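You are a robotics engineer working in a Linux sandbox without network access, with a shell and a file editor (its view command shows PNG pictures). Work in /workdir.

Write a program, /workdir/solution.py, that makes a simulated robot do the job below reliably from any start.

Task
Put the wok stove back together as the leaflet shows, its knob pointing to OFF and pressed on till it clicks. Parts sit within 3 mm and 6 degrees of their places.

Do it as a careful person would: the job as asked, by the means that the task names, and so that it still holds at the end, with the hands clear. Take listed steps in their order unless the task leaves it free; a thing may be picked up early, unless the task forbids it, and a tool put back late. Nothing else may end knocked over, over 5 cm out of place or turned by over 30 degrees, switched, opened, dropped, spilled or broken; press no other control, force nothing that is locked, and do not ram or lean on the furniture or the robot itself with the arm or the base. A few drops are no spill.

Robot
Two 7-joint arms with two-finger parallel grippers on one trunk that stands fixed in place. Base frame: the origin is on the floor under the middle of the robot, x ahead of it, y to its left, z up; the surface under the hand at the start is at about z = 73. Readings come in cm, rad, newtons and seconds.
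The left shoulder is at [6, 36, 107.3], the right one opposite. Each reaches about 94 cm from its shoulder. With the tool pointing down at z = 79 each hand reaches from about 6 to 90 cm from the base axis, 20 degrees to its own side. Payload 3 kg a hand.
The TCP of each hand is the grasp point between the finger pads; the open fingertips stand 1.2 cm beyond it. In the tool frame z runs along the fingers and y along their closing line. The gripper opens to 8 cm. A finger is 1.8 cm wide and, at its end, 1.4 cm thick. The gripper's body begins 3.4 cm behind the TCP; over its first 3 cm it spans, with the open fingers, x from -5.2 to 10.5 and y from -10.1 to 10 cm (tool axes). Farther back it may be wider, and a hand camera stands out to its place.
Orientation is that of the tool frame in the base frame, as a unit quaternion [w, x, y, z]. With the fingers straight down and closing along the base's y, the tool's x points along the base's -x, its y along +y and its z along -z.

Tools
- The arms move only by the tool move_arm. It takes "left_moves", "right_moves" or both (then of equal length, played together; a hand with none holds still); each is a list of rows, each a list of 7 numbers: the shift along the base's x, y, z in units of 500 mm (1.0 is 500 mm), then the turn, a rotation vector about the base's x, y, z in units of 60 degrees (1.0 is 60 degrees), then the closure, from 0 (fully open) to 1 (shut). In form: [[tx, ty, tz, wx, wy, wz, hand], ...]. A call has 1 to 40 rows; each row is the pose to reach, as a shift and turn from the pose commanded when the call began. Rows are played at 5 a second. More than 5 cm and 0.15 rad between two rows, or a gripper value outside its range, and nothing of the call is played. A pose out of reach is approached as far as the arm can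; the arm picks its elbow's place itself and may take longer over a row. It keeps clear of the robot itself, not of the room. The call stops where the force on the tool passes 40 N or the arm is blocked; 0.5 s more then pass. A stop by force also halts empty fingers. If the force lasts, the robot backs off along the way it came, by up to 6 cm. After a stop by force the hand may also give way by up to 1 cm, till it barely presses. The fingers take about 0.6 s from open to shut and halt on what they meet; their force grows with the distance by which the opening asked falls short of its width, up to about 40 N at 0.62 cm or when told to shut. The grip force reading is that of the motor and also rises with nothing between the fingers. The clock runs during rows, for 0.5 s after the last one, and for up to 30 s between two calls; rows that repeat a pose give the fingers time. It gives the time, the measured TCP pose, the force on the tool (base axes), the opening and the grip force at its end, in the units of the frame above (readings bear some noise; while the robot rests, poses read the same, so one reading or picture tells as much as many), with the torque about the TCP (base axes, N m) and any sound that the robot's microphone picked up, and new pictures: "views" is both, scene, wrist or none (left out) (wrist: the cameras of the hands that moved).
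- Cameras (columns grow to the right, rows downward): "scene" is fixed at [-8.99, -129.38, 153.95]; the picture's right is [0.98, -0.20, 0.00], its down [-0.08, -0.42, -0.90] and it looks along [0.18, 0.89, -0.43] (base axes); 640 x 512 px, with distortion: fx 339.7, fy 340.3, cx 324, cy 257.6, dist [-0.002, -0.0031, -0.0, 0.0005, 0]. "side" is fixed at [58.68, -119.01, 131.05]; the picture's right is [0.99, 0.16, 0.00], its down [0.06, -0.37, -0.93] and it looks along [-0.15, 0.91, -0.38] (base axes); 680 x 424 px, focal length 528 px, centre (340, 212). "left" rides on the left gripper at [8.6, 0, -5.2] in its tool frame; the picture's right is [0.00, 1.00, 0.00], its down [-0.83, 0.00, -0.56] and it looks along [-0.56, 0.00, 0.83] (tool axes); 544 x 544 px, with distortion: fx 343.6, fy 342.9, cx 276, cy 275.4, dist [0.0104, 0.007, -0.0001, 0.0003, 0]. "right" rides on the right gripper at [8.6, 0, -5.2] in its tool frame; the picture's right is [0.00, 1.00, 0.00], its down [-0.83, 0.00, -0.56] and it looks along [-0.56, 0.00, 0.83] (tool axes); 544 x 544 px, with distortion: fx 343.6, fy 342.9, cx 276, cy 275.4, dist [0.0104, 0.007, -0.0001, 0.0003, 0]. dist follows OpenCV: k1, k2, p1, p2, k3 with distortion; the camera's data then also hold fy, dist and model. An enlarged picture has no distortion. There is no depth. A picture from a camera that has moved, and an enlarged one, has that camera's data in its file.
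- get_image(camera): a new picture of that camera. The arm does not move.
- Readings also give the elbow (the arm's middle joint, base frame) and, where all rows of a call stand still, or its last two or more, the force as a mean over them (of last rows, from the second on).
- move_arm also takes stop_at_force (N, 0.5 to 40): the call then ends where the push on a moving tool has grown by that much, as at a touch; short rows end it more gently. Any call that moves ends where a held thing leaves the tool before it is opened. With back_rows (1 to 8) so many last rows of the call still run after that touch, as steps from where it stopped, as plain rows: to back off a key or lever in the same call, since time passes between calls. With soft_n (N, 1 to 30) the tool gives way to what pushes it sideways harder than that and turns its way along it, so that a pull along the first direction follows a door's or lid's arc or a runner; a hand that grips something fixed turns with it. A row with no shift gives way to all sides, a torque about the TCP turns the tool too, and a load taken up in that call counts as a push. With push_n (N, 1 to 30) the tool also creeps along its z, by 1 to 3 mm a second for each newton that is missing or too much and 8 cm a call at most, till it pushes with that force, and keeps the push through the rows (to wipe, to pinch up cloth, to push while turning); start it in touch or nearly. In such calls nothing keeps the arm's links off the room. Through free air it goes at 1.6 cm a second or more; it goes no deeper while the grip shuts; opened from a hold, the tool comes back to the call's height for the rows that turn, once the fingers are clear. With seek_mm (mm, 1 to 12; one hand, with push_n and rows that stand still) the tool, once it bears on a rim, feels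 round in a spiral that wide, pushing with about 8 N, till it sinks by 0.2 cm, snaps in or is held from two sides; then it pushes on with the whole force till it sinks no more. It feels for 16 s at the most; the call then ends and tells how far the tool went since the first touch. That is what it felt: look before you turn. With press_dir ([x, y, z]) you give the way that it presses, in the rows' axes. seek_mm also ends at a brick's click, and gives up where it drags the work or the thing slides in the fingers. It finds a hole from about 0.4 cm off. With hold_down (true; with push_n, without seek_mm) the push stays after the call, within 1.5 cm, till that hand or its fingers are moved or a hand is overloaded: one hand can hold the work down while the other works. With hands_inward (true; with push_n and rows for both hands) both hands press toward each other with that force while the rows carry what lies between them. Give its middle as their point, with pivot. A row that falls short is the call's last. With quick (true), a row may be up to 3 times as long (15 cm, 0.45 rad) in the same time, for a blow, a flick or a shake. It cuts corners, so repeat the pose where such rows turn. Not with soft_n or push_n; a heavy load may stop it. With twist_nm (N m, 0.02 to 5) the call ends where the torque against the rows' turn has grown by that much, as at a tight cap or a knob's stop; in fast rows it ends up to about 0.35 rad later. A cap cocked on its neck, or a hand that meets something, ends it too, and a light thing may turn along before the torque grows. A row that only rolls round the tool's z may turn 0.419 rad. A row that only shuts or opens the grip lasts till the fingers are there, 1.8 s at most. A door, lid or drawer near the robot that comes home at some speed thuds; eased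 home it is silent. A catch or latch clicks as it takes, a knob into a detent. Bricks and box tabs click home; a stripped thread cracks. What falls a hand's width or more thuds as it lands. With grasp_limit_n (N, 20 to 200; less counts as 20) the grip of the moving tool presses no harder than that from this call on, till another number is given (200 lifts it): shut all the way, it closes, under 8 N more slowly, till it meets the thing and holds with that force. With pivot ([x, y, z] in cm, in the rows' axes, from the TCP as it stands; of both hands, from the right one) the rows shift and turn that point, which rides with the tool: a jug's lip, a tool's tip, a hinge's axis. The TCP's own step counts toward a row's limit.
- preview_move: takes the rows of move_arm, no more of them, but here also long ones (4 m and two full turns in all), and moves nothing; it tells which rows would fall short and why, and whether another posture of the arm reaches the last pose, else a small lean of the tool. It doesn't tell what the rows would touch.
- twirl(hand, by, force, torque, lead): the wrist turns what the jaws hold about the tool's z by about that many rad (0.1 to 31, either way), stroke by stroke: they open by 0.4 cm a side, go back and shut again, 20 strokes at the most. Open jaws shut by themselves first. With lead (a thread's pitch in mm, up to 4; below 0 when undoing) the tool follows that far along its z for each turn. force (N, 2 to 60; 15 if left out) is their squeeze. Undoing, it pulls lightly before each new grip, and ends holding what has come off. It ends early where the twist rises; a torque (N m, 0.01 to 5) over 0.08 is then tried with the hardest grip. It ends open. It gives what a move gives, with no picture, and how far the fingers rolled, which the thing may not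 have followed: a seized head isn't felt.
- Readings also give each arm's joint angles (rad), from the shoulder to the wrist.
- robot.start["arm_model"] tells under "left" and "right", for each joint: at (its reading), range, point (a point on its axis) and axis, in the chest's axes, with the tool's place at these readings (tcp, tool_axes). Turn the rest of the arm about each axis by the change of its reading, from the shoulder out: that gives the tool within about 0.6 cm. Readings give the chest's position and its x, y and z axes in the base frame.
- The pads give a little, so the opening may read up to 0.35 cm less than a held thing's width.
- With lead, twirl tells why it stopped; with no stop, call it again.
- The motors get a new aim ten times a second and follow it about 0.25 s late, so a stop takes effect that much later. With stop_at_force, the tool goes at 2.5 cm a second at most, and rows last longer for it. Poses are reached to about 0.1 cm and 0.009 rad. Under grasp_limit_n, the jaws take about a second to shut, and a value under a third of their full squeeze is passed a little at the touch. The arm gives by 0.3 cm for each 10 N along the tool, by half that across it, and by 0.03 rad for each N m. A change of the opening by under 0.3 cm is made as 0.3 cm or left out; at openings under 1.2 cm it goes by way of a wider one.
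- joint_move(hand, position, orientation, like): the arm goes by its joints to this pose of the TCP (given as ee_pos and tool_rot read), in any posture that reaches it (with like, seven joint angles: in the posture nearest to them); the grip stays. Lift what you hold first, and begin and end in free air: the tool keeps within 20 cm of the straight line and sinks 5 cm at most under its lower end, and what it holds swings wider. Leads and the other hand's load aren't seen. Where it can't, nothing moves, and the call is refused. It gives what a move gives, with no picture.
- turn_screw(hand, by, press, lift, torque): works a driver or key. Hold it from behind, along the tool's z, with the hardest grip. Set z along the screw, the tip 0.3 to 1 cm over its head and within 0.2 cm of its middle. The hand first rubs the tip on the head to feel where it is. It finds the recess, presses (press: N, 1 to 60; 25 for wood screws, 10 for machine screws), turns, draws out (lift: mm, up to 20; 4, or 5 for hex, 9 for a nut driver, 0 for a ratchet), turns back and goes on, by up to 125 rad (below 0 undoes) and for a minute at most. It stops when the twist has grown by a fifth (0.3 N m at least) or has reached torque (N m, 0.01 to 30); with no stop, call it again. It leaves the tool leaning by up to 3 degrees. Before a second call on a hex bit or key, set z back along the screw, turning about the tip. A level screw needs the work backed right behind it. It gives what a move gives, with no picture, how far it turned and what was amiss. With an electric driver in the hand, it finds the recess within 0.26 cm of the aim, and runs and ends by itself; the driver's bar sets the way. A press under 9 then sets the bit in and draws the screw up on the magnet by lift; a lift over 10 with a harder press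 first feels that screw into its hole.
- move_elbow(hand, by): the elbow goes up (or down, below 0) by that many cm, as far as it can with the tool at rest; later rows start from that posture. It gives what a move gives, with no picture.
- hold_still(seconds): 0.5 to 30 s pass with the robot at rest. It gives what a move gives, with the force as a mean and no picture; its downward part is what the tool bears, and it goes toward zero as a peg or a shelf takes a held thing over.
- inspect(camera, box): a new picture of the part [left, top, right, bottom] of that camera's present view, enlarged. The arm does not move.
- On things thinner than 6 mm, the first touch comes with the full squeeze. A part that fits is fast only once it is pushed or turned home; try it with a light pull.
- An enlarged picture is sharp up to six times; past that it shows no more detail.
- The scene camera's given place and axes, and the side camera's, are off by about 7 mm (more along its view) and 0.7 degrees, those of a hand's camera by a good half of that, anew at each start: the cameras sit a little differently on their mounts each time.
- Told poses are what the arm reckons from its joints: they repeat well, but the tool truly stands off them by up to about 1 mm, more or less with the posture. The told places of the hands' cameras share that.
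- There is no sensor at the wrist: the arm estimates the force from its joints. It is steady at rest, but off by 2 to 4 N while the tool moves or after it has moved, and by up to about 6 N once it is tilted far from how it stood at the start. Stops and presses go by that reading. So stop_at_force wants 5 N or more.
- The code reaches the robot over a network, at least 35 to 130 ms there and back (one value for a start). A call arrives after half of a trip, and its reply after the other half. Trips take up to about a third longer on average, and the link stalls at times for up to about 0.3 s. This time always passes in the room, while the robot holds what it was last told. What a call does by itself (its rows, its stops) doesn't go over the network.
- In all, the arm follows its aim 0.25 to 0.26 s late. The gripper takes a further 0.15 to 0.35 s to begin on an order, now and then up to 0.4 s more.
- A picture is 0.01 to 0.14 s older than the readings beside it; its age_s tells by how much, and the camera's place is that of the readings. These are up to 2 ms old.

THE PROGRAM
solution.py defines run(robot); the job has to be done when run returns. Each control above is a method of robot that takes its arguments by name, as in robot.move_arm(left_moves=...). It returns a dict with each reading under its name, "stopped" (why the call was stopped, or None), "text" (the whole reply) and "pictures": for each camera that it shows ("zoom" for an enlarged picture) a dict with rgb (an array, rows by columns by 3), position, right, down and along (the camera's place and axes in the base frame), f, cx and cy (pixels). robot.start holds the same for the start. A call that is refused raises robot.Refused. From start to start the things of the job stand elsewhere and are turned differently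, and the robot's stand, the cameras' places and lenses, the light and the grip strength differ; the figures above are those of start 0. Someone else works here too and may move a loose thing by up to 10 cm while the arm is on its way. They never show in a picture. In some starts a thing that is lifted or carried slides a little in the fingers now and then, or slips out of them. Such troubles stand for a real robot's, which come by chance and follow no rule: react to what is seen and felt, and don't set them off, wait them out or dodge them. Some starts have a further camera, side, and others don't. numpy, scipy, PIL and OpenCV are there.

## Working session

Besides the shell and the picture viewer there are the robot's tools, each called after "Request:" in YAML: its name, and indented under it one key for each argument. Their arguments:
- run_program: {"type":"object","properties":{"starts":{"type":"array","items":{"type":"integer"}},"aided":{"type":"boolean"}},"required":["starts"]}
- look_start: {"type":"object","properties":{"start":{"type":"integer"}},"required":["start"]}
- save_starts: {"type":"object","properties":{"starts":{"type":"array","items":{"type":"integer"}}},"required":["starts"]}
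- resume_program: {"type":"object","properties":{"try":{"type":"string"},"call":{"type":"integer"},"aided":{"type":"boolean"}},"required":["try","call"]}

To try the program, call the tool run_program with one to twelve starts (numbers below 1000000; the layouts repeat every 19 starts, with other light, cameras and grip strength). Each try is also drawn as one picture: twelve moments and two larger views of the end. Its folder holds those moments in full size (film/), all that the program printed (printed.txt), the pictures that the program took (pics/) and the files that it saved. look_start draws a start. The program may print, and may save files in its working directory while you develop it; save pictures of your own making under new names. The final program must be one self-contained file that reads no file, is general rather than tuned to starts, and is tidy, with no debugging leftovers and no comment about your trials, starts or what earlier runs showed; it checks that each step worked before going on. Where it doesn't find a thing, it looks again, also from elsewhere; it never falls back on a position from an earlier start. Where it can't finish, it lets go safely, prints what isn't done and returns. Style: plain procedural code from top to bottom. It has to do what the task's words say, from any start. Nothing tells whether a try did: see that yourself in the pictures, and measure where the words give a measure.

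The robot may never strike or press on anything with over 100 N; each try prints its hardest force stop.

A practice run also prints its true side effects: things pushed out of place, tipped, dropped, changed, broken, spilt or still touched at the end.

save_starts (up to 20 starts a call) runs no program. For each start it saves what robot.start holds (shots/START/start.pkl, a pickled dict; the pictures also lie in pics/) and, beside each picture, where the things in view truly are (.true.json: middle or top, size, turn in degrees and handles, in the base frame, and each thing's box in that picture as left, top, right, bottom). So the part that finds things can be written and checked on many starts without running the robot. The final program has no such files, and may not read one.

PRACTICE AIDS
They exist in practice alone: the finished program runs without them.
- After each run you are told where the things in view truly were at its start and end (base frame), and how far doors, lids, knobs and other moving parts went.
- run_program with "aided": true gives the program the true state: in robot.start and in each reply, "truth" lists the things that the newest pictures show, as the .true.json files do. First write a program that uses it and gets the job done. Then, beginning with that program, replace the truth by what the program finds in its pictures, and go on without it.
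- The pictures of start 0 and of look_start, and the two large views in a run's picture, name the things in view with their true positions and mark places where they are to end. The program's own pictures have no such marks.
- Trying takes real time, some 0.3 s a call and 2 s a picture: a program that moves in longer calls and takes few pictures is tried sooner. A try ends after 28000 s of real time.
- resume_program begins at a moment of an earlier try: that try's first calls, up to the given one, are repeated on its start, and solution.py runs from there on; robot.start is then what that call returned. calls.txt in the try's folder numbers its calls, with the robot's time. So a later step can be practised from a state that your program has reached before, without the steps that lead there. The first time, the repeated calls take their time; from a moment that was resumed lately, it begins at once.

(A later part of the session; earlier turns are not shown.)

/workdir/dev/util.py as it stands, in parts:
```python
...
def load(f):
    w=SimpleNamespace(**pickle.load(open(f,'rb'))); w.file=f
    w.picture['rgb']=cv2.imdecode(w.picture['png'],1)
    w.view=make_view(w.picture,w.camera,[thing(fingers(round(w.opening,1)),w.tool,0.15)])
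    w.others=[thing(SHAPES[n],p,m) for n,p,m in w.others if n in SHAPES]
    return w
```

```bash
cd /workdir && cat dev/src/e_*.py dev/src/f_*.py
```

```text
# ---------------------------------------------------------------- finding things

TABLE_GUESS = 73.0

# Points of the worktop to face, each with the hand's yaw and lean.
STATIONS = [(66, -22, 0, -15), (66, 22, 0, -15), (64, -1, 0, -15), (48, -38, 0, -25), (48, 38, 0, -25),
            (42, 1, 0, -30), (80, -12, 170, -35), (80, 12, -170, -35), (72, -45, 60, -15), (72, 45, -60, -15)]

# Views of the stove for checking a camera: yaw, lean and how far to aim beside its middle.
CHECK_VIEWS = [(0, -25, 0), (0, 25, 6), (65, 0, -7), (-65, 0, 7), (-160, -30, -6), (-110, -15, 0), (-35, 10, -6), (35, -10, 6)]


def pose_of(job, item):
    return job.stove @ item.seat if item.seated else item.pose


def scenery(job, without=None):
    """All that is known to stand about."""
    if job.stove is None:
        return []
    things = [thing(TABLE, raised(job.board, -BOARD_HEIGHT)), thing(BOARD, job.board), thing(STOVE, job.stove)]
    things += [thing(HOLDER, pose) for pose in job.holders]
    return things + [thing(item.kind.shape, pose_of(job, item)) for item in job.items
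                     if pose_of(job, item) is not None and item is not without]


def screens(job, without=None):
    """The things that may hide a part."""
    return scenery(job, without)[2:]


def level_at(job, x, y):
    on_board = depth_outside(BOARD, carry(inverse(job.board), [[x, y, job.board[2, 3] - 0.5]]))[0] < 0
    return job.board[2, 3] - (0 if on_board else BOARD_HEIGHT)


def rest_pose(arm):
    return shift(40, 42 * arm.side, 108) @ DOWN


def go(job, arm, goal):
    """Takes a hand to a pose, once the other hand is out of its way."""
    standing = scenery(job) + ([] if job.board is None else [thing(BEHIND_BOARD, job.board)])
    for other in job.arms:
        if other is not arm and np.linalg.norm((other.aim - rest_pose(other))[:3, 3]) > 1:
            travel(other, rest_pose(other), standing)
    return travel(arm, goal, standing)


def view_from(job, station):
    x, y, yaw, lean = station
    arm = next(arm for arm in job.arms if arm.side * y >= 0)
    if arm.asked < OPEN:
        grip(arm, OPEN)
    go(job, arm, viewpoint(arm, np.array([x, y, TABLE_GUESS]), 48, yaw, lean))
    return arm, look(arm)


def board_under(stove):
    return shift(*stove[:3, 3]) @ turn("z", heading_of(stove[:3, 0])) @ shift(-1.8, 0, -STOVE_HEIGHT)


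def locate_stove(job):
    for station in STATIONS:
        _, view = view_from(job, station)
        pose, score = find_stove(view, TABLE_GUESS + BOARD_HEIGHT + STOVE_HEIGHT)
        if score > 0.5:
            job.stove, job.board = pose, board_under(pose)
            return
    raise Stuck("the stove was not found")


def refit_stove(view, pose, others, half, stiff=FREE):
    swept = [sweep(view, STOVE, pose @ turn("z", degrees), half, others, 250) for degrees in (-2, 0, 2)]
    guess = max(swept, key=lambda match: match[0])[1]
    return best_of([fit([view], STOVE, first, others, (0.4,) + COARSE, stiff) for first in (pose, guess)])


def solve_mount(sightings, stove):
    """The error of a camera's told pose, and the stove's pose, that agree with all its sightings."""
    marks = FITTINGS.edges[::25, 0]

    def unpack(values):
        return shift(*values[:3]) @ spin(values[3:6]), stove @ shift(*values[6:9]) @ spin(values[9:])

    def misfit(values):
        error, pose = unpack(values)
        terms = [0.6 * values[:3], 40 * values[3:6], 300 * pose[2, :2]]
        for told, seen in sightings:
            expected, found = carry(inverse(told @ error) @ pose, marks), carry(seen, marks)
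            terms.append((expected[:, :2] * found[:, 2:] / expected[:, 2:] - found[:, :2]).ravel())
        return np.concatenate(terms)

    return unpack(least_squares(misfit, np.zeros(12)).x)


def feel_plate(job, arm):
    """Pictures tell heights least well, so the shut fingertips touch the stove's plate lightly."""
    spot = job.stove @ shift(-8, 0, 1.2) @ DOWN
    grip(arm, 0)
    go(job, arm, raised(spot, 1.5))
    for _ in range(12):
        if glide(arm, raised(arm.aim, -0.25), 0.1)["stopped"] or (arm.tool - arm.aim)[2, 3] > 0.2:
            break
    rise = (arm.tool - spot)[2, 3]
    glide(arm, raised(spot, 5))
    arm.mount_error = inverse(arm.mount) @ shift(0, 0, -rise) @ arm.mount @ arm.mount_error
    job.stove = raised(job.stove, rise)


def calibrate(job, arm):
    """Looks at the stove from several sides to learn how the camera really sits on the hand."""
    sightings = []
    facing = heading_of(job.stove[:3, 3] - arm.shoulder)
    for yaw, lean, aside in CHECK_VIEWS:
        yaw = facing + yaw * arm.side
        go(job, arm, viewpoint(arm, job.stove[:3, 3] + carry(turn("z", yaw), [0, aside, 0]), 31, yaw, lean))
        view = look(arm, thing(FITTINGS, job.stove, 3))
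        pose, score = refit_stove(view, job.stove, [], 1.5 if sightings else 3.0)
        if score > 0.5:
            sightings.append((view.camera @ inverse(arm.mount_error), view.to_camera @ pose))
            arm.mount_error, job.stove = solve_mount(sightings, job.stove)
        if len(sightings) == 5:
            feel_plate(job, arm)
            job.board = board_under(job.stove)
            return
    raise Stuck(f"the {arm.hand} hand's camera could not be checked against the stove")


def refit_board(job, view):
    guess = sweep(view, BOARD, job.board, 4, screens(job), 200)[1]
    pose, score = fit([view], BOARD, guess, screens(job), (0.5, 0.4, 0.3, 0.2, 0.15), LEVEL)
    if score > 0.5:
        job.board = pose


def sight(job, arm, item, guess, resting=True):
    """Takes an enlarged picture round a guess. Gives the part's pose if it is seen to rest there."""
    view = look(arm, thing(item.kind.shape, guess, 2.0))
    pose = measure(view, item.kind, guess, screens(job, item))
    if pose is None or tilt_of(pose) > 42 or share_in_sight(view, item.kind.shape, pose, screens(job, item)) < 0.4:
        return None
    standing = [one for one in scenery(job, item) if one.shape is not HOLDER]
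    return pose if not resting or abs(clearance([thing(item.kind.shape, pose)], standing)) < 0.5 else None


def hunt(job, arm, view, item):
    """Looks more closely at the likeliest places for a part in a wide view."""
    shape, others = item.kind.standing or item.kind.shape, screens(job)
    unexplained = without_edges_of(view, scenery(job)[1:])
    matches = scan(unexplained, shape, lambda x, y: level_at(job, x, y), heading_of(job.board[:3, 0]), others)
    free = [pose for match, pose in matches if match > 0.35 and clearance([thing(shape, pose)], others) > -0.8]
    for guess in free[:4]:
        item.pose = sight(job, arm, item, guess)
        if item.pose is not None and carry(inverse(job.board), item.pose[:3, 3])[0] > 16:
            # The leaflet's drawings look like the parts, but they shift when seen from elsewhere.
            glide(arm, shift(-3, -8 * arm.side, 0) @ arm.aim)
            again = sight(job, arm, item, item.pose)
            if item.kind is SUPPORT or again is None or np.linalg.norm((again - item.pose)[:3, 3]) > 0.5:
                item.pose = None
        if item.pose is not None:
            if item.kind is SUPPORT:
                job.holders.append(item.pose)
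            return


def survey(job, station):
    """Forgets the loose parts that have left their places in this view, and seeks the missing ones."""
    arm, view = view_from(job, station)
    refit_board(job, view)
    for item in job.items:
        shape, others = item.kind.standing or item.kind.shape, screens(job, item)
        if not item.seated and item.pose is not None and share_in_sight(view, shape, item.pose, others) == 1:
            if sweep(view, shape, item.pose, 0.5, others)[0] < 0.3:
                forget(item)
    missed = set()
    for item in job.items:
        if not item.seated and item.pose is None and item.kind.name not in missed:
            hunt(job, arm, view, item)
            if item.pose is None:
                missed.add(item.kind.name)


def forget(item):
    item.last_seen, item.pose = item.pose[:2, 3], None


def locate(job, item):
    """Surveys from one station after another, nearest to the part's last place first."""
    for station in sorted(STATIONS, key=lambda place: np.linalg.norm(place[:2] - item.last_seen)):
        if item.pose is None:
            survey(job, station)
    if item.pose is None:
        raise Stuck(f"the {item.kind.name} was not found")


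# ---------------------------------------------------------------- planning

SPINS = range(0, 360, 15)
APPROACH_SLACK = 1.3


def grasps(kind):
    """Each way to hold a part: its cost, the tool's pose on the part and the width held; best first."""
    ways = []
    for way in kind.holds:
        for lean in range(-50, 51, 10):
            reach_down = 1.2 * np.cos(np.radians(lean)) + 0.9 * abs(np.sin(np.radians(lean)))
            for rank, tips in enumerate(way.tips):
                cost = way.cost + rank + max(lean / 7, -lean / 10) * (2 if way.at[1] else 1)
                poses = [shift(*way.at, tips + reach_down) @ turn("z", degrees) @ turn("y", -lean) @ DOWN for degrees in way.turns]
                ways += [SimpleNamespace(cost=cost, pose=pose, width=way.width) for pose in poses]
    return sorted(ways, key=lambda way: way.cost)


def strain(arm, pose, before):
    """What a pose costs the arm in reach, in the wrist's twist and in turning from the pose before."""
    reach = min(spare_reach(arm, pose), spare_reach(arm, raised(pose, 5)))
    yaw = yaw_of(arm, pose)
    twist = abs(yaw - easiest_yaw(arm, pose))
    if reach < 0.4 or twist > 150:
        return np.inf
    across = max(-arm.side * pose[1, 3] - 12, 0)
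    return max(3 - reach, 0) ** 2 + max(twist - 115, 0) / 20 + abs(yaw - yaw_of(arm, before)) / 150 + across / 4


def crowding(job, item, pose, opening, least):
    """What a pose costs by taking the hand near other things; nearer than `least` won't do."""
    hand = hand_at(pose, opening) + hand_at(raised(pose, 2.5), opening)[1:]
    standing = scenery(job, item)
    if clearance(hand, standing) < least:
        return np.inf
    beside = clearance([thing(one.shape, raised(one.pose, 0.6), one.margin) for one in hand], standing)
    behind = clearance(hand, [thing(BEHIND_BOARD, job.board)])
    return 5 * max(0.8 - beside, 0) + 3 * max(1.5 - behind, 0)


def best_pose(job, arm, item, place, grasp, opening, before, limit=np.inf, least=0.12):
    """The cheapest pose of the tool for a grasp on a part at a place, with its cost."""
    poses = [place @ turn("z", degrees) @ grasp for degrees in ((0,) if item.kind.keyed else SPINS)]
    best = np.inf, None
    for cost, pose in sorted(((strain(arm, pose, before), pose) for pose in poses), key=lambda way: way[0]):
        if cost >= min(best[0], limit):
            break
        cost += crowding(job, item, pose, opening, least)
        if cost < best[0] - 0.05:
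            best = cost, pose
    return best


def plan_move(job, item, seat):
    """The best hand and grasp to take a part from where it is to a seat, or None."""
    best, limit = None, 40.0
    for way in grasps(item.kind):
        if way.cost >= limit or gap_between(thing(PALM, way.pose), thing(item.kind.shape, np.eye(4))) < 0.4:
            continue
        for arm in job.arms:
            cost, pick = best_pose(job, arm, item, item.pose, way.pose, way.width + APPROACH_SLACK, arm.aim, limit - way.cost)
            if way.cost + cost < limit:
                cost += way.cost
                cost += best_pose(job, arm, item, job.stove @ seat, way.pose, way.width + item.kind.slack, pick, limit - cost)[0]
                if cost < limit:
                    best, limit = SimpleNamespace(arm=arm, grasp=inverse(item.pose) @ pick, width=way.width, cost=cost), cost
    return best
```

```bash
cd /workdir && cat dev/src/g_*.py; cat dev/debug.py; cat dev/build.py
```

```text
# ---------------------------------------------------------------- handling the parts

def lifted_off(pose, grasp, height):
    """A grasp's pose, backed off along the part's own axis."""
    return pose @ shift(0, 0, height) @ grasp


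def pick_up(job, item, seat):
    """Closes in on a part, measuring it anew on the way, and lifts it. Gives the arm that holds it."""
    for height in (11, 4):
        plan = plan_move(job, item, seat)
        if plan is None:
            raise Stuck(f"there is no way to take hold of the {item.kind.name}")
        arm = plan.arm
        grip(arm, plan.width + APPROACH_SLACK if height < 5 else OPEN)
        go(job, arm, within_reach(arm, lifted_off(item.pose, plan.grasp, height), 0.4))
        pose = sight(job, arm, item, item.pose)
        if pose is None:
            forget(item)
            return None
        item.pose = pose
    above, goal = lifted_off(item.pose, plan.grasp, 3), item.pose @ plan.grasp
    glide(arm, above)
    glide(arm, goal, 0.4, stop_at_force=14)
    if np.linalg.norm((arm.tool - goal)[:3, 3]) < 0.35:
        grip(arm, 0)
        if abs(arm.opening - plan.width) < 0.45:
            arm.load = SimpleNamespace(shape=item.kind.shape, pose=inverse(arm.tool) @ item.pose, width=plan.width)
            forget(item)
            glide(arm, raised(arm.aim, 2.5), 0.6)
            return arm
        grip(arm, plan.width + APPROACH_SLACK)
    glide(arm, above, 1)
    return None


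def measure_load(job, arm, item):
    """Measures how the part sits in the fingers and, in the same camera, where the stove is."""
    guess = arm.tool @ arm.load.pose
    pose = measure_held(look(arm, thing(item.kind.shape, guess, 1.8)), item.kind, guess, arm.tool)
    if pose is not None:
        arm.load.pose = inverse(arm.tool) @ pose
    others = screens(job)[1:] + [thing(item.kind.shape, arm.tool @ arm.load.pose, 0.15)]
    stove, score = refit_stove(look(arm), job.stove, others, 0.6, LEVEL)
    if score > 0.5:
        job.stove = stove
    return pose is not None


def steer(arm, goal, point):
    """Brings a point that rides with the tool to its goal more exactly than the joints' friction would."""
    glide(arm, goal, 0.5)
    for _ in range(4):
        miss = (carry(goal, point) - carry(arm.tool, point)) * [1, 1, 0]
        if np.linalg.norm(miss) < 0.02:
            break
        play(arm, [shift(*0.6 * miss) @ arm.aim] * 2)


def hover(job, arm, item, seat):
    """Holds the part over a seat till it is measured to be in line. Gives the tool's pose for the seat."""
    kind, place = item.kind, job.stove @ seat
    for looks in range(6):
        held = inverse(place) @ arm.tool @ arm.load.pose
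        place = job.stove @ seat @ turn("z", 0 if kind.keyed else heading_of(held[:3, 0]))
        _, goal = best_pose(job, arm, item, place, inverse(arm.load.pose), arm.load.width + kind.slack, arm.aim, least=-0.15)
        if goal is None:
            return None
        over = raised(goal, kind.entry + (1.0 if looks else 2.0))
        if kind is SUPPORT:
            # Its dark foot shows well only beside the dark socket, against the plate.
            over = shift(*2.8 * goal[:3, 1] * np.sign(goal[:3, 1] @ (arm.shoulder - goal[:3, 3]))) @ over
        if looks and np.linalg.norm((over - arm.tool)[:3, 3]) < 0.5 and tilt_of(inverse(over) @ arm.tool) < 3:
            return goal
        place = job.stove @ seat
        go(job, arm, raised(over, 0.5))
        glide(arm, over)
        measure_load(job, arm, item)
    return None


def press(arm, goal, force):
    """Pushes down ever harder, keeping the tool over its goal, till something snaps in or the push is firm."""
    for _ in range(25):
        aside = ((goal - arm.tool)[:3, 3] + 0.01 * arm.force) * [1, 1, 0]
        step = np.clip(0.015 * (force + 1 - arm.force[2]), 0.08, 0.25)
        reply = play(arm, [shift(*0.6 * aside - step * UP) @ arm.aim] * 2)
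        if reply["stopped"] or arm.snapped or arm.force[2] > force or (goal - arm.tool)[2, 3] > 0.35:
            break
    glide(arm, raised(goal, (arm.tool - goal)[2, 3]))


def lower(arm, item, goal):
    """Lowers the part into its seat. Gives how far short of it the part stopped."""
    kind, foot = item.kind, arm.load.pose[:3, 3]
    arm.snapped = False
    steer(arm, raised(goal, kind.entry + 0.25), foot)
    glide(arm, raised(arm.aim, -kind.entry - 0.35), 0.15, stop_at_force=10)
    if (arm.tool - goal)[2, 3] > 0.8 * kind.entry:
        play(arm, [arm.aim] * 5, push_n=12, seek_mm=3, press_dir=[0, 0, -1])
    short = (arm.tool - goal)[2, 3]
    if short < 0.8 * kind.entry and (short > 0.12 or kind.tight):
        press(arm, goal, 33 if kind is KNOB else 26 if kind.tight else 15)
    return (arm.tool - goal)[2, 3]


def let_go(arm, item):
    load, arm.load = arm.load, None
    grip(arm, load.width + item.kind.slack)
    item.pose = arm.tool @ load.pose
    glide(arm, raised(arm.aim, 4), 0.8)
    grip(arm, OPEN)
    glide(arm, raised(arm.aim, 3))


def put_down(job, arm, item, seat):
    """Sets the held part into a seat and lets go."""
    for _ in range(4):
        goal = hover(job, arm, item, seat)
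        if goal is None:
            break
        if lower(arm, item, goal) < max(0.2, item.kind.entry - 1.0):
            return let_go(arm, item)
        glide(arm, raised(goal, item.kind.entry + 1.0), 0.5)
    raise Stuck(f"the {item.kind.name} would not go into its seat")


def is_seated(job, item):
    off = inverse(job.stove @ item.seat) @ item.pose
    turned = abs(heading_of(off[:3, 0])) if item.kind.keyed else 0
    return np.linalg.norm(off[:3, 3]) < 0.28 and tilt_of(off) < 4 and turned < 4


def install(job, item):
    for _ in range(8):
        locate(job, item)
        try:
            arm = pick_up(job, item, item.seat)
            if arm is None:
                continue
            put_down(job, arm, item, item.seat)
        except Dropped as drop:
            item.last_seen = drop.args[0].tool[:2, 3]
            continue
        pose = sight(job, arm, item, job.stove @ item.seat if item.kind is SUPPORT else item.pose, False)
        if pose is None:
            forget(item)
        else:
            item.pose = pose
            if is_seated(job, item):
                item.seated = True
                return
    raise Stuck(f"the {item.kind.name} would not stay in its seat")


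def run(robot):
    items = [SimpleNamespace(kind=kind, seat=seat, pose=None, seated=False, last_seen=np.array([66.0, 0.0]))
             for kind in LEAFLET_ORDER for seat in kind.seats]
    job = SimpleNamespace(arms=[make_arm(robot, hand) for hand in ("right", "left")],
                          stove=None, board=None, holders=[], items=items)
    try:
        locate_stove(job)
        for arm, station in zip(job.arms, STATIONS):
            calibrate(job, arm)
            survey(job, station)
        for item in items:
            install(job, item)
    except Stuck as trouble:
        print("Not done:", trouble)
    for arm in job.arms:
        go(job, arm, rest_pose(arm))
import pickle,time,functools
np.set_printoptions(precision=2,suppress=True,linewidth=190)
DBG=SimpleNamespace(n=0,calls=0,job=None,clock=0,save=True,force=0)
_LOG=open('log.txt','w')
def _say(*a): print('[%d %.0fs]'%(DBG.calls,DBG.clock),*a,file=_LOG,flush=True)
def _p(P): return 'None' if P is None else '%s t%.1f h%.1f'%(P[:3,3],tilt_of(P),heading_of(P[:3,0]))
def _draw(view,items,name):
    im=(255*(view.rgb/255.)**(1/1.3)).astype(np.uint8)
    for shape,pose,others in items:
        for u in project(view,visible_edges(view,shape,pose,others)[0]):
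            cv2.circle(im,(int(u[0]*16),int(u[1]*16)),12,(0,255,0),-1,cv2.LINE_AA,4)
    cv2.imwrite('d%03d_%s.jpg'%(DBG.calls,name.replace(' ','_')),im[::-1,::-1,::-1])
_NAMES={id(v):k for k,v in list(globals().items()) if k.isupper() and hasattr(v,'edges')}
_NAMES.update({id(k.shape):k.name for k in LEAFLET_ORDER})
def _keep(view,name,guess,pose,others,**k):
    p=view.raw[0]; q={a:p[a] for a in('f','cx','cy')}; q['png']=cv2.imencode('.png',p['rgb'])[1]
    arm=DBG.arm
    pickle.dump(dict(picture=q,camera=view.camera,tool=arm.tool,opening=arm.opening,hand=arm.hand,name=name,guess=guess,pose=pose,held=arm.load is not None,
        others=[(_NAMES.get(id(o.shape)),o.pose,o.margin) for o in others],**k),open('v%03d_%s.pkl'%(DBG.calls,name.replace(' ','_')),'wb'))
def _wrap(name):
    def deco(f):
        old=globals()[name]
        globals()[name]=lambda *a,**k: f(old,*a,**k)
    return deco
class _Robot:
    def __init__(s,r): s.r=r; s.start=r.start; s.Refused=r.Refused
    def __getattr__(s,n):
        f=getattr(s.r,n)
        def g(**k):
            r=f(**k); DBG.calls+=1; DBG.clock=r.get('clock',DBG.clock)
            if r.get('stopped') : _say('STOP',r['stopped'],{h:r[h+'_force'] for h in HANDS if h+'_moves' in k})
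            for key in r:
                if 'sound' in key or 'hear' in key: _say('SOUND',key,r[key])
            return r
        return g
@_wrap('run')
def _(old,robot): t=time.process_time(); old(_Robot(robot)); _say('cpu',round(time.process_time()-t))
@_wrap('make_view')
def _(old,picture,camera,in_front):
    v=old(picture,camera,in_front); v.raw=(picture,camera,in_front[0].pose); return v
@_wrap('look')
def _(old,arm,*a,**k): DBG.arm=arm; return old(arm,*a,**k)
@_wrap('polish')
def _(old,*a,**k):
    r=old(*a,**k); DBG.scores.append(round(r[1],2)); DBG.poses.append(r); return r
def _m(old,view,kind,guess,others,**k):
    DBG.scores=[]; DBG.poses=[]; r=old(view,kind,guess,others)
    if k: others=[]
    if not DBG.poses:
        Q=guess if r is None else r; DBG.poses=[(Q,0)]; DBG.scores=[round(fit([view],kind.shape,Q,others,FINE[3:])[1],2)]
    P=best_of(DBG.poses)[0] if r is None else r
    _say('  measure',kind.name,DBG.scores,'OK' if r is not None else 'NO',_p(P),'moved',(P-guess)[:3,3],'%.1fdeg'%tilt_of(inverse(guess)@P))
    _keep(view,kind.name,guess,P,others,standing=not k.get('held'),score=max(DBG.scores))
    _draw(view,[(not k.get('held') and kind.standing or kind.shape,P,others)],kind.name)
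    return r
_wrap('measure')(_m)
_wrap('measure_held')(lambda *a: _m(*a,held=True))
@_wrap('feel_plate')
def _(old,job,arm): z=job.stove[2,3]; old(job,arm); _say('rise %.2f'%(job.stove[2,3]-z))
@_wrap('refit_stove')
def _(old,view,pose,others,*a):
    r=old(view,pose,others,*a)
    if others: _keep(view,'stove',pose,r[0],others)
    if others: _say('  stove %.2f'%r[1],_p(r[0]),'moved',(r[0]-pose)[:3,3]); _draw(view,[(STOVE,r[0],others)],'stove')
    return r
@_wrap('calibrate')
def _(old,job,arm): DBG.job=job; old(job,arm); _say('calibrated',arm.hand,_p(job.stove),arm.mount_error[:3,3])
@_wrap('survey')
def _(old,job,station): _say('survey',station); old(job,station); _say('missing',[i.kind.name for i in job.items if i.pose is None])
@_wrap('plan_move')
def _(old,job,item,seat,*a):
    t=time.process_time(); r=old(job,item,seat,*a)
    if r is None: _say('plan',item.kind.name,None)
    else:
        P=item.pose@r.grasp
        _say('plan',item.kind.name,r.arm.hand,'w%.1f'%r.width,'cost %.1f yaw %.0f lean %.0f'%(r.cost,yaw_of(r.arm,P),180-tilt_of(r.grasp)),r.grasp[:3,3],'reach %.1f (%.1fs)'%(spare_reach(r.arm,P),time.process_time()-t))
    return r
@_wrap('pick_up')
def _(old,job,item,*a):
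    r=old(job,item,*a); _say('PICKED' if r else 'PICK FAILED',item.kind.name,r and r.opening); return r
@_wrap('lower')
def _(old,arm,item,goal,*a):
    r=old(arm,item,goal,*a); _say('lower short %.2f'%r,'off',(inverse(goal@arm.load.pose)@arm.tool@arm.load.pose)[:3,3],'yaw %.0f reach %.1f'%(yaw_of(arm,goal),spare_reach(arm,goal))); return r
@_wrap('press')
def _(old,arm,goal,*a):
    DBG.trace=[]; r=old(arm,goal,*a); _say('press',' '.join('%s%s'%((t-goal)[:3,3],f) for t,f in DBG.trace[-3:]),len(DBG.trace)); return r
DBG.trace=[]
@_wrap('play')
def _(old,arm,*a,**k):
    o=arm.opening
    try: r=old(arm,*a,**k)
    except Dropped: _say('DROPPED at',_p(arm.tool),'picked at',DBG.picked); raise
    DBG.trace.append((arm.tool,arm.force))
    if arm.load is None: DBG.picked=arm.tool[:3,3]
    if arm.load is not None and abs(o-arm.opening)>0.06 and arm.asked==0: _say('OPENING CHANGED',o,arm.opening,_p(arm.tool))
    return r
@_wrap('is_seated')
def _(old,job,item,*a):
    r=old(job,item,*a); _say('SEATED' if r else 'NOT SEATED',item.kind.name,_p(inverse(job.stove@item.seat)@item.pose)); return r
import sys,glob
src=''.join(open(f).read() for f in sorted(glob.glob('/workdir/dev/src/*.py')))
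open('/workdir/dev/sol.py','w').write(src)
for a in sys.argv[1:]: src+='\n\n'+open('/workdir/dev/%s.py'%a).read()
open('/workdir/solution.py','w').write(src)
```

```bash
cd /workdir && cat dev/sim.py dev/t26.py dev/util.py dev/odd.py dev/ed.py; ls runs | tail -20; ls shots/4; cat shots/4/pics/*scene.true.json | head -c 3500
```

```text
from util import *
KINDS={k.name:k for k in LEAFLET_ORDER}
def truth(s): return json.load(open('/workdir/shots/%d/pics/000_scene.true.json'%(s%19)))['things']
class R: pass
def fake_job(s):
    r=R(); r.start=pickle.load(open('/workdir/shots/%d/start.pkl'%s,'rb'))
    T=truth(s); st=[t for t in T if t['name']=='wok stove'][0]
    stove=shift(st['centre'][0]+1.2,st['centre'][1],81.2)
    items=[]; holders=[]
    for kind in LEAFLET_ORDER:
        ts=[t for t in T if t['name']==kind.name]
        for seat,t in zip(kind.seats,ts):
            c=np.array(t['centre']); h=kind.shape.edges[:,0,2].max()
            P=shift(c[0]+(1.2 if kind is SUPPORT else 0),c[1],c[2]-h/2)
            if t['tilt']>2:
                b=board_under(stove); d=c-b[:3,3]
                ax=np.array([0,np.sign(d[0]),0]) if abs(d[0])-17>abs(d[1])-40 else np.array([-np.sign(d[1]),0,0])
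                P=spin_at(c,np.radians(t['tilt'])*ax)@P
            if kind is KNOB: P=P@turn('z',t['yaw']+180)
            if kind is SUPPORT: holders.append(P)
            items.append(SimpleNamespace(kind=kind,seat=seat,pose=P,seated=False,last_seen=None))
    return SimpleNamespace(arms=[make_arm(r,h) for h in('right','left')],stove=stove,board=board_under(stove),holders=holders,items=items)
if __name__=='__main__':
    for s in range(19):
        print(s,' | '.join('%s %s%s'%(t['name'].replace('wok ','').replace('burner ','')[:6],','.join('%.0f'%v for v in t['centre'][:2]),' t%d'%t['tilt'] if t['tilt'] else '') for t in truth(s) if 'leaf' not in t['name'] and 'tray' not in t['name'] and 'board' not in t['name']))
from sim import *
for s in map(int,sys.argv[1:]):
  for dy in (0,-5,5) if s==5 else (0,):
    job=fake_job(s); job.stove=shift(0,dy,0)@job.stove
    for it in job.items[:6]: it.seated=True
    sup=sorted(job.items[6:10],key=lambda i:i.pose[1,3])
    for it,P in zip(job.items[6:10],[i.pose for i in sup]): it.pose=P
    for it in job.items[6:]:
        r=plan_move(job,it,it.seat)
        if r is None: print(s,dy,it.kind.name,None)
        else:
            P=job.stove@it.seat@r.grasp
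            print(s,dy,it.kind.name,r.arm.hand,'w',r.width,'cost %.1f yaw %.0f lean %.0f reach %.1f'%(r.cost,yaw_of(r.arm,P),180-tilt_of(r.grasp),spare_reach(r.arm,P)),r.grasp[:3,3])
        it.seated=True
import sys,pickle,json,glob,time; sys.path.insert(0,'/workdir/dev')
import numpy as np, cv2
from sol import *
import sol
np.set_printoptions(precision=2,suppress=True,linewidth=150)
def undist(p):
    if 'dist' not in p: return p
    K=np.array([[p['f'],0,p['cx']-.5],[0,p.get('fy',p['f']),p['cy']-.5],[0,0,1]]); K2=K.copy(); K2[1,1]=p['f']
    q={k:v for k,v in p.items() if k not in('dist','fy')}; q['rgb']=cv2.undistort(p['rgb'],K,np.array(p['dist']),None,K2); return q
MOUNT=shift(8.6,0,-5.2); MOUNT[:3,:3]=np.array([[0,1,0],[-0.8266,0,-0.5628],[-0.5628,0,0.8266]]).T
def mkview(p,err=np.eye(4),opening=8):
    c=told_camera(p); return make_view(undist(p),c@err,[thing(fingers(opening),c@inverse(MOUNT),0.3)])
def calmat(f):
    p=pickle.load(open(f,'rb')); return shift(p['tx'],p['ty'],p['tz'])@spin([-p['rx'],-p['ry'],-p['rz']])
def draw(view,items,others=(),gain=1.4,scale=1):
    im=cv2.resize((255*(view.rgb/255.)**(1/gain)).astype(np.uint8),None,fx=scale,fy=scale,interpolation=cv2.INTER_CUBIC)
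    for shape,pose in items:
        for u in project(view,visible_edges(view,shape,pose,others)[0]):
            u=(u+.5)*scale-.5; cv2.circle(im,(int(u[0]*16),int(u[1]*16)),12,(0,255,0),-1,cv2.LINE_AA,4)
    return np.ascontiguousarray(im[::-1,::-1])
def sheet(ims,cols,out='/tmp/a.png',size=500,labels=None):
    ims=[cv2.resize(i,(size,size),interpolation=cv2.INTER_AREA) for i in ims]
    for i,l in zip(ims,labels or []): cv2.putText(i,l,(3,14),0,0.45,(255,255,0),1,cv2.LINE_AA)
    while len(ims)%cols: ims.append(np.zeros_like(ims[0]))
    cv2.imwrite(out,np.vstack([np.hstack(ims[k:k+cols]) for k in range(0,len(ims),cols)])[...,::-1])
SHAPES={k:v for k,v in vars(sol).items() if k.isupper() and hasattr(v,'edges')}; SHAPES.update({k.name:k.shape for k in LEAFLET_ORDER})
KINDS={k.name:k for k in LEAFLET_ORDER}
def load(f):
    w=SimpleNamespace(**pickle.load(open(f,'rb'))); w.file=f
    w.picture['rgb']=cv2.imdecode(w.picture['png'],1)
    w.view=make_view(w.picture,w.camera,[thing(fingers(round(w.opening,1)),w.tool,0.15)])
    w.others=[thing(SHAPES[n],p,m) for n,p,m in w.others if n in SHAPES]
    return w
import sys,glob,re,numpy as np
for d in sorted(glob.glob('/workdir/runs/%s*'%sys.argv[1])):
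    L=(open(d+'/printed.txt').read()+open(d+'/log.txt').read()).split('\n'); s=int(d.split('start')[1]); print('==',d[14:],'layout',s%19,L[-2][:40] if len(L)>1 else '')
    started=False; nos=0
    for l in L:
        if ' plan ' in l: started=True
        show=False
        if not l.startswith('['): show=bool(l.strip())
        elif any(k in l for k in('STOP','FAILED','NOT SEATED','None','CHANGED','DROPPED')): show=True
        elif 'SOUND' in l: show='snap' not in l
        elif started and 'survey' in l: show=True
        elif started and ' measure ' in l:
            m=np.array(re.search(r'moved \[(.*?)\]',l).group(1).split(),float); deg=float(re.search(r'([\d.]+)deg',l).group(1))
            show=' NO ' in l or np.linalg.norm(m)>0.7 or deg>3
        elif ' stove ' in l: show=float(l.split('stove ')[1][:4])<0.56
        elif 'lower short' in l: show=abs(float(l.split('short ')[1].split()[0]))>0.15
        elif ' plan ' in l: show=float(l.split('cost ')[1].split()[0])>9
        if show: print('  ',l.replace('stopped in row','row').replace('the force on the tool changed by as much as was asked; the commanded pose now lies on the row\'s line, as far along as the tool got','force')[:190])
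    if not any('snap' in l for l in L): print('   !! no snap')
def sub(f,a,b,n=1):
    import glob
    f=glob.glob('/workdir/dev/src/%s*'%f)[0] if len(f)==1 else '/workdir/dev/'+f
    s=open(f).read(); assert a in s,(f,a); assert n==0 or s.count(a)==1,(f,a,s.count(a)); open(f,'w').write(s.replace(a,b))
027_start63
027_start64
027_start65
027_start66
027_start67
027_start68
027_start69
028_start70
028_start71
028_start72
028_start73
028_start74
028_start75
028_start76
028_start77
028_start78
028_start79
028_start81
028_start82
029_start81
pics
start.pkl
{"time_s": 0.0, "things": [{"name": "drip pan", "centre": [75.8, 33.9, 75.0], "size": [16.4, 16.4, 1.7], "yaw": -172.0, "tilt": 0, "foot_top_z": [74.2, 75.9], "box": [153, 319, 190, 351]}, {"name": "burner base", "centre": [77.8, -22.5, 76.5], "size": [10.4, 10.4, 4.7], "yaw": -90.0, "tilt": 0, "foot_top_z": [74.2, 78.9], "box": [107, 263, 129, 278]}, {"name": "flame ring", "centre": [77.8, -35.5, 74.9], "size": [10.4, 10.4, 1.4], "yaw": -90.0, "tilt": 0, "foot_top_z": [74.2, 75.6], "box": [99, 252, 121, 267]}, {"name": "ring cap", "centre": [60.4, -27.4, 74.9], "size": [10.8, 10.8, 1.4], "yaw": -20.0, "tilt": 0, "foot_top_z": [74.2, 75.6], "box": [136, 244, 157, 258]}, {"name": "burner crown", "centre": [87.0, -3.8, 74.3], "size": [4.1, 4.1, 2.6], "yaw": -168.0, "tilt": 0, "foot_top_z": [73.0, 75.6], "box": [111, 297, 121, 307]}, {"name": "centre cap", "centre": [48.8, -8.0, 74.0], "size": [4.7, 4.7, 1.6], "yaw": -47.0, "tilt": 12, "foot_top_z": [72.5, 75.5], "box": [177, 256, 186, 263]}, {"name": "wok support", "centre": [58.6, 34.0, 78.8], "size": [5.6, 1.0, 9.2], "yaw": 0.0, "tilt": 0, "foot_top_z": [74.2, 83.4], "box": [195, 301, 208, 315]}, {"name": "wok support", "centre": [58.6, 28.5, 78.8], "size": [5.6, 1.0, 9.2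], "yaw": 0.0, "tilt": 0, "foot_top_z": [74.2, 83.4], "box": [189, 295, 202, 309]}, {"name": "wok support", "centre": [58.6, 23.0, 78.8], "size": [5.6, 1.0, 9.2], "yaw": 0.0, "tilt": 0, "foot_top_z": [74.2, 83.4], "box": [183, 288, 196, 302]}, {"name": "wok support", "centre": [58.6, 17.5, 78.8], "size": [5.6, 1.0, 9.2], "yaw": 0.0, "tilt": 0, "foot_top_z": [74.2, 83.4], "box": [178, 282, 190, 296]}, {"name": "gas knob", "centre": [47.0, -26.7, 74.2], "size": [3.8, 3.8, 2.4], "yaw": 165.0, "tilt": 0, "foot_top_z": [73.0, 75.4], "box": [166, 239, 173, 245]}, {"name": "wok stove", "centre": [67.9, -2.0, 78.6], "size": [26.0, 29.2, 8.8], "yaw": -90.0, "tilt": 0, "foot_top_z": [74.2, 83.0], "box": [114, 249, 190, 310]}, {"name": "blue draining board", "centre": [67.3, -2.0, 74.5], "size": [80.0, 34.0, 3.0], "yaw": -90.0, "tilt": 0, "foot_top_z": [73.0, 76.0], "box": [95, 233, 225, 354]}, {"name": "stove leaflet", "centre": [94.3, -32.0, 86.3], "size": [42.0, 19.3, 26.5], "yaw": -90.0, "tilt": 0, "foot_top_z": [73.0, 99.5], "box": [32, 230, 116, 315]}]}
```

```bash
cd /workdir/dev && export OMP_NUM_THREADS=1 && python3 build.py debug && python3 sim.py | sed 's/suppor [0-9,-]* | suppor [0-9,-]* | suppor [0-9,-]* | //'; python3 - <<'E'
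import json
for s in range(19):
    T=json.load(open('/workdir/shots/%d/pics/000_scene.true.json'%s))['things']
    print(s,[(t['name'][-7:],t['centre'][:2]) for t in T if any(k in t['name'] for k in('leaf','tray','board'))])
E
```

```text
0 drip p 78,35 | base 78,-22 | flame  78,-36 | ring c 64,-36 | crown 68,-24 | centre 49,-17 t13 | suppor 59,18 | gas kn 47,-32 | stove 68,-2
1 drip p 80,38 | base 83,-18 | flame  83,-30 | ring c 69,-30 | crown 71,-18 | centre 52,2 | suppor 64,22 | gas kn 59,-33 | stove 73,3
2 drip p 72,22 | base 78,-22 | flame  78,-36 | ring c 63,-40 | crown 66,-22 | centre 49,-21 t13 | suppor 59,18 | gas kn 48,-31 | stove 68,-2
3 drip p 83,25 | base 78,-22 | flame  75,-37 | ring c 60,-44 t14 | crown 68,-22 | centre 49,-9 t13 | suppor 59,18 | gas kn 53,-29 | stove 68,-2
4 drip p 76,34 | base 78,-22 | flame  78,-36 | ring c 60,-27 | crown 87,-4 | centre 49,-8 t12 | suppor 59,18 | gas kn 47,-27 | stove 68,-2
5 drip p 83,34 | base 88,-18 | flame  88,-30 | ring c 72,-38 t16 | crown 78,-15 | centre 59,5 t13 | suppor 69,22 | gas kn 62,-25 | stove 78,3
6 drip p 87,33 | base 83,-18 | flame  83,-30 | ring c 69,-30 | crown 73,-15 | centre 52,-17 | suppor 64,22 | gas kn 53,-26 t22 | stove 73,3
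7 drip p 82,40 | base 83,-18 | flame  83,-30 | ring c 69,-30 | crown 71,-18 | centre 50,-17 | suppor 64,22 | gas kn 56,-26 | stove 73,3
8 drip p 75,35 | base 78,-22 | flame  78,-36 | ring c 64,-36 | crown 67,-25 | centre 46,-21 | suppor 59,18 | gas kn 54,-38 | stove 68,-2
9 drip p 73,38 | base 78,-12 | flame  76,-27 | ring c 64,-26 | crown 66,-12 | centre 52,-10 | suppor 59,28 | gas kn 45,-19 | stove 68,8
10 drip p 83,34 | base 83,-18 | flame  83,-30 | ring c 69,-30 | crown 71,-18 | centre 64,-14 | suppor 64,22 | gas kn 54,-35 t26 | stove 73,3
11 drip p 81,42 | base 78,-12 | flame  76,-28 | ring c 62,-26 | crown 66,-12 | centre 54,-14 | suppor 59,28 | gas kn 48,-28 | stove 68,8
12 drip p 84,24 | base 78,-22 | flame  78,-36 | ring c 62,-44 t13 | crown 66,-22 | centre 49,-25 t14 | suppor 59,18 | gas kn 59,-33 | stove 68,-2
13 drip p 88,39 | base 83,-12 | flame  83,-26 | ring c 69,-32 t19 | crown 74,-14 | centre 54,7 t12 | suppor 64,28 | gas kn 63,-22 | stove 73,8
14 drip p 77,34 | base 78,-22 | flame  78,-36 | ring c 64,-36 | crown 66,-22 | centre 49,-7 t13 | suppor 59,18 | gas kn 47,-29 | stove 68,-2
15 drip p 85,24 t8 | base 78,-22 | flame  76,-37 | ring c 60,-43 t15 | crown 68,-21 | centre 49,7 t12 | suppor 59,18 | gas kn 54,-27 | stove 68,-2
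16 drip p 81,24 | base 78,-22 | flame  77,-41 | ring c 61,-43 t15 | crown 66,-22 | centre 49,-25 t35 | suppor 59,18 | gas kn 57,-31 | stove 68,-2
17 drip p 78,35 | base 78,-18 | flame  78,-30 | ring c 64,-30 | crown 68,-15 | centre 54,-19 | suppor 59,22 | gas kn 54,-34 | stove 68,3
18 drip p 78,35 | base 78,-22 | flame  76,-43 t12 | ring c 64,-36 | crown 66,-22 | centre 53,-22 | suppor 59,18 | gas kn 48,-32 | stove 68,-2
0 [('leaflet', [94.3, -32.0]), ('g board', [67.3, -2.0])]
1 [('g board', [72.3, 3.0])]
2 []
3 [('g board', [67.3, -2.0])]
4 [('g board', [67.3, -2.0]), ('leaflet', [94.3, -32.0])]
5 [('g board', [77.3, 3.0])]
6 [('g board', [72.3, 3.0])]
7 [('g board', [72.3, 3.0])]
8 [('g board', [67.3, -2.0])]
9 [('g board', [67.3, 8.0]), ('leaflet', [94.3, -22.0])]
10 [('g board', [72.3, 3.0])]
11 [('g board', [67.3, 8.0])]
12 [('g board', [67.3, -2.0])]
13 [('g board', [72.3, 8.0])]
14 [('g board', [67.3, -2.0])]
15 [('leaflet', [94.3, -32.0]), ('g board', [67.3, -2.0])]
16 [('g board', [67.3, -2.0])]
17 [('leaflet', [94.3, -27.0]), ('g board', [67.3, 3.0])]
18 [('g board', [67.3, -2.0])]
```

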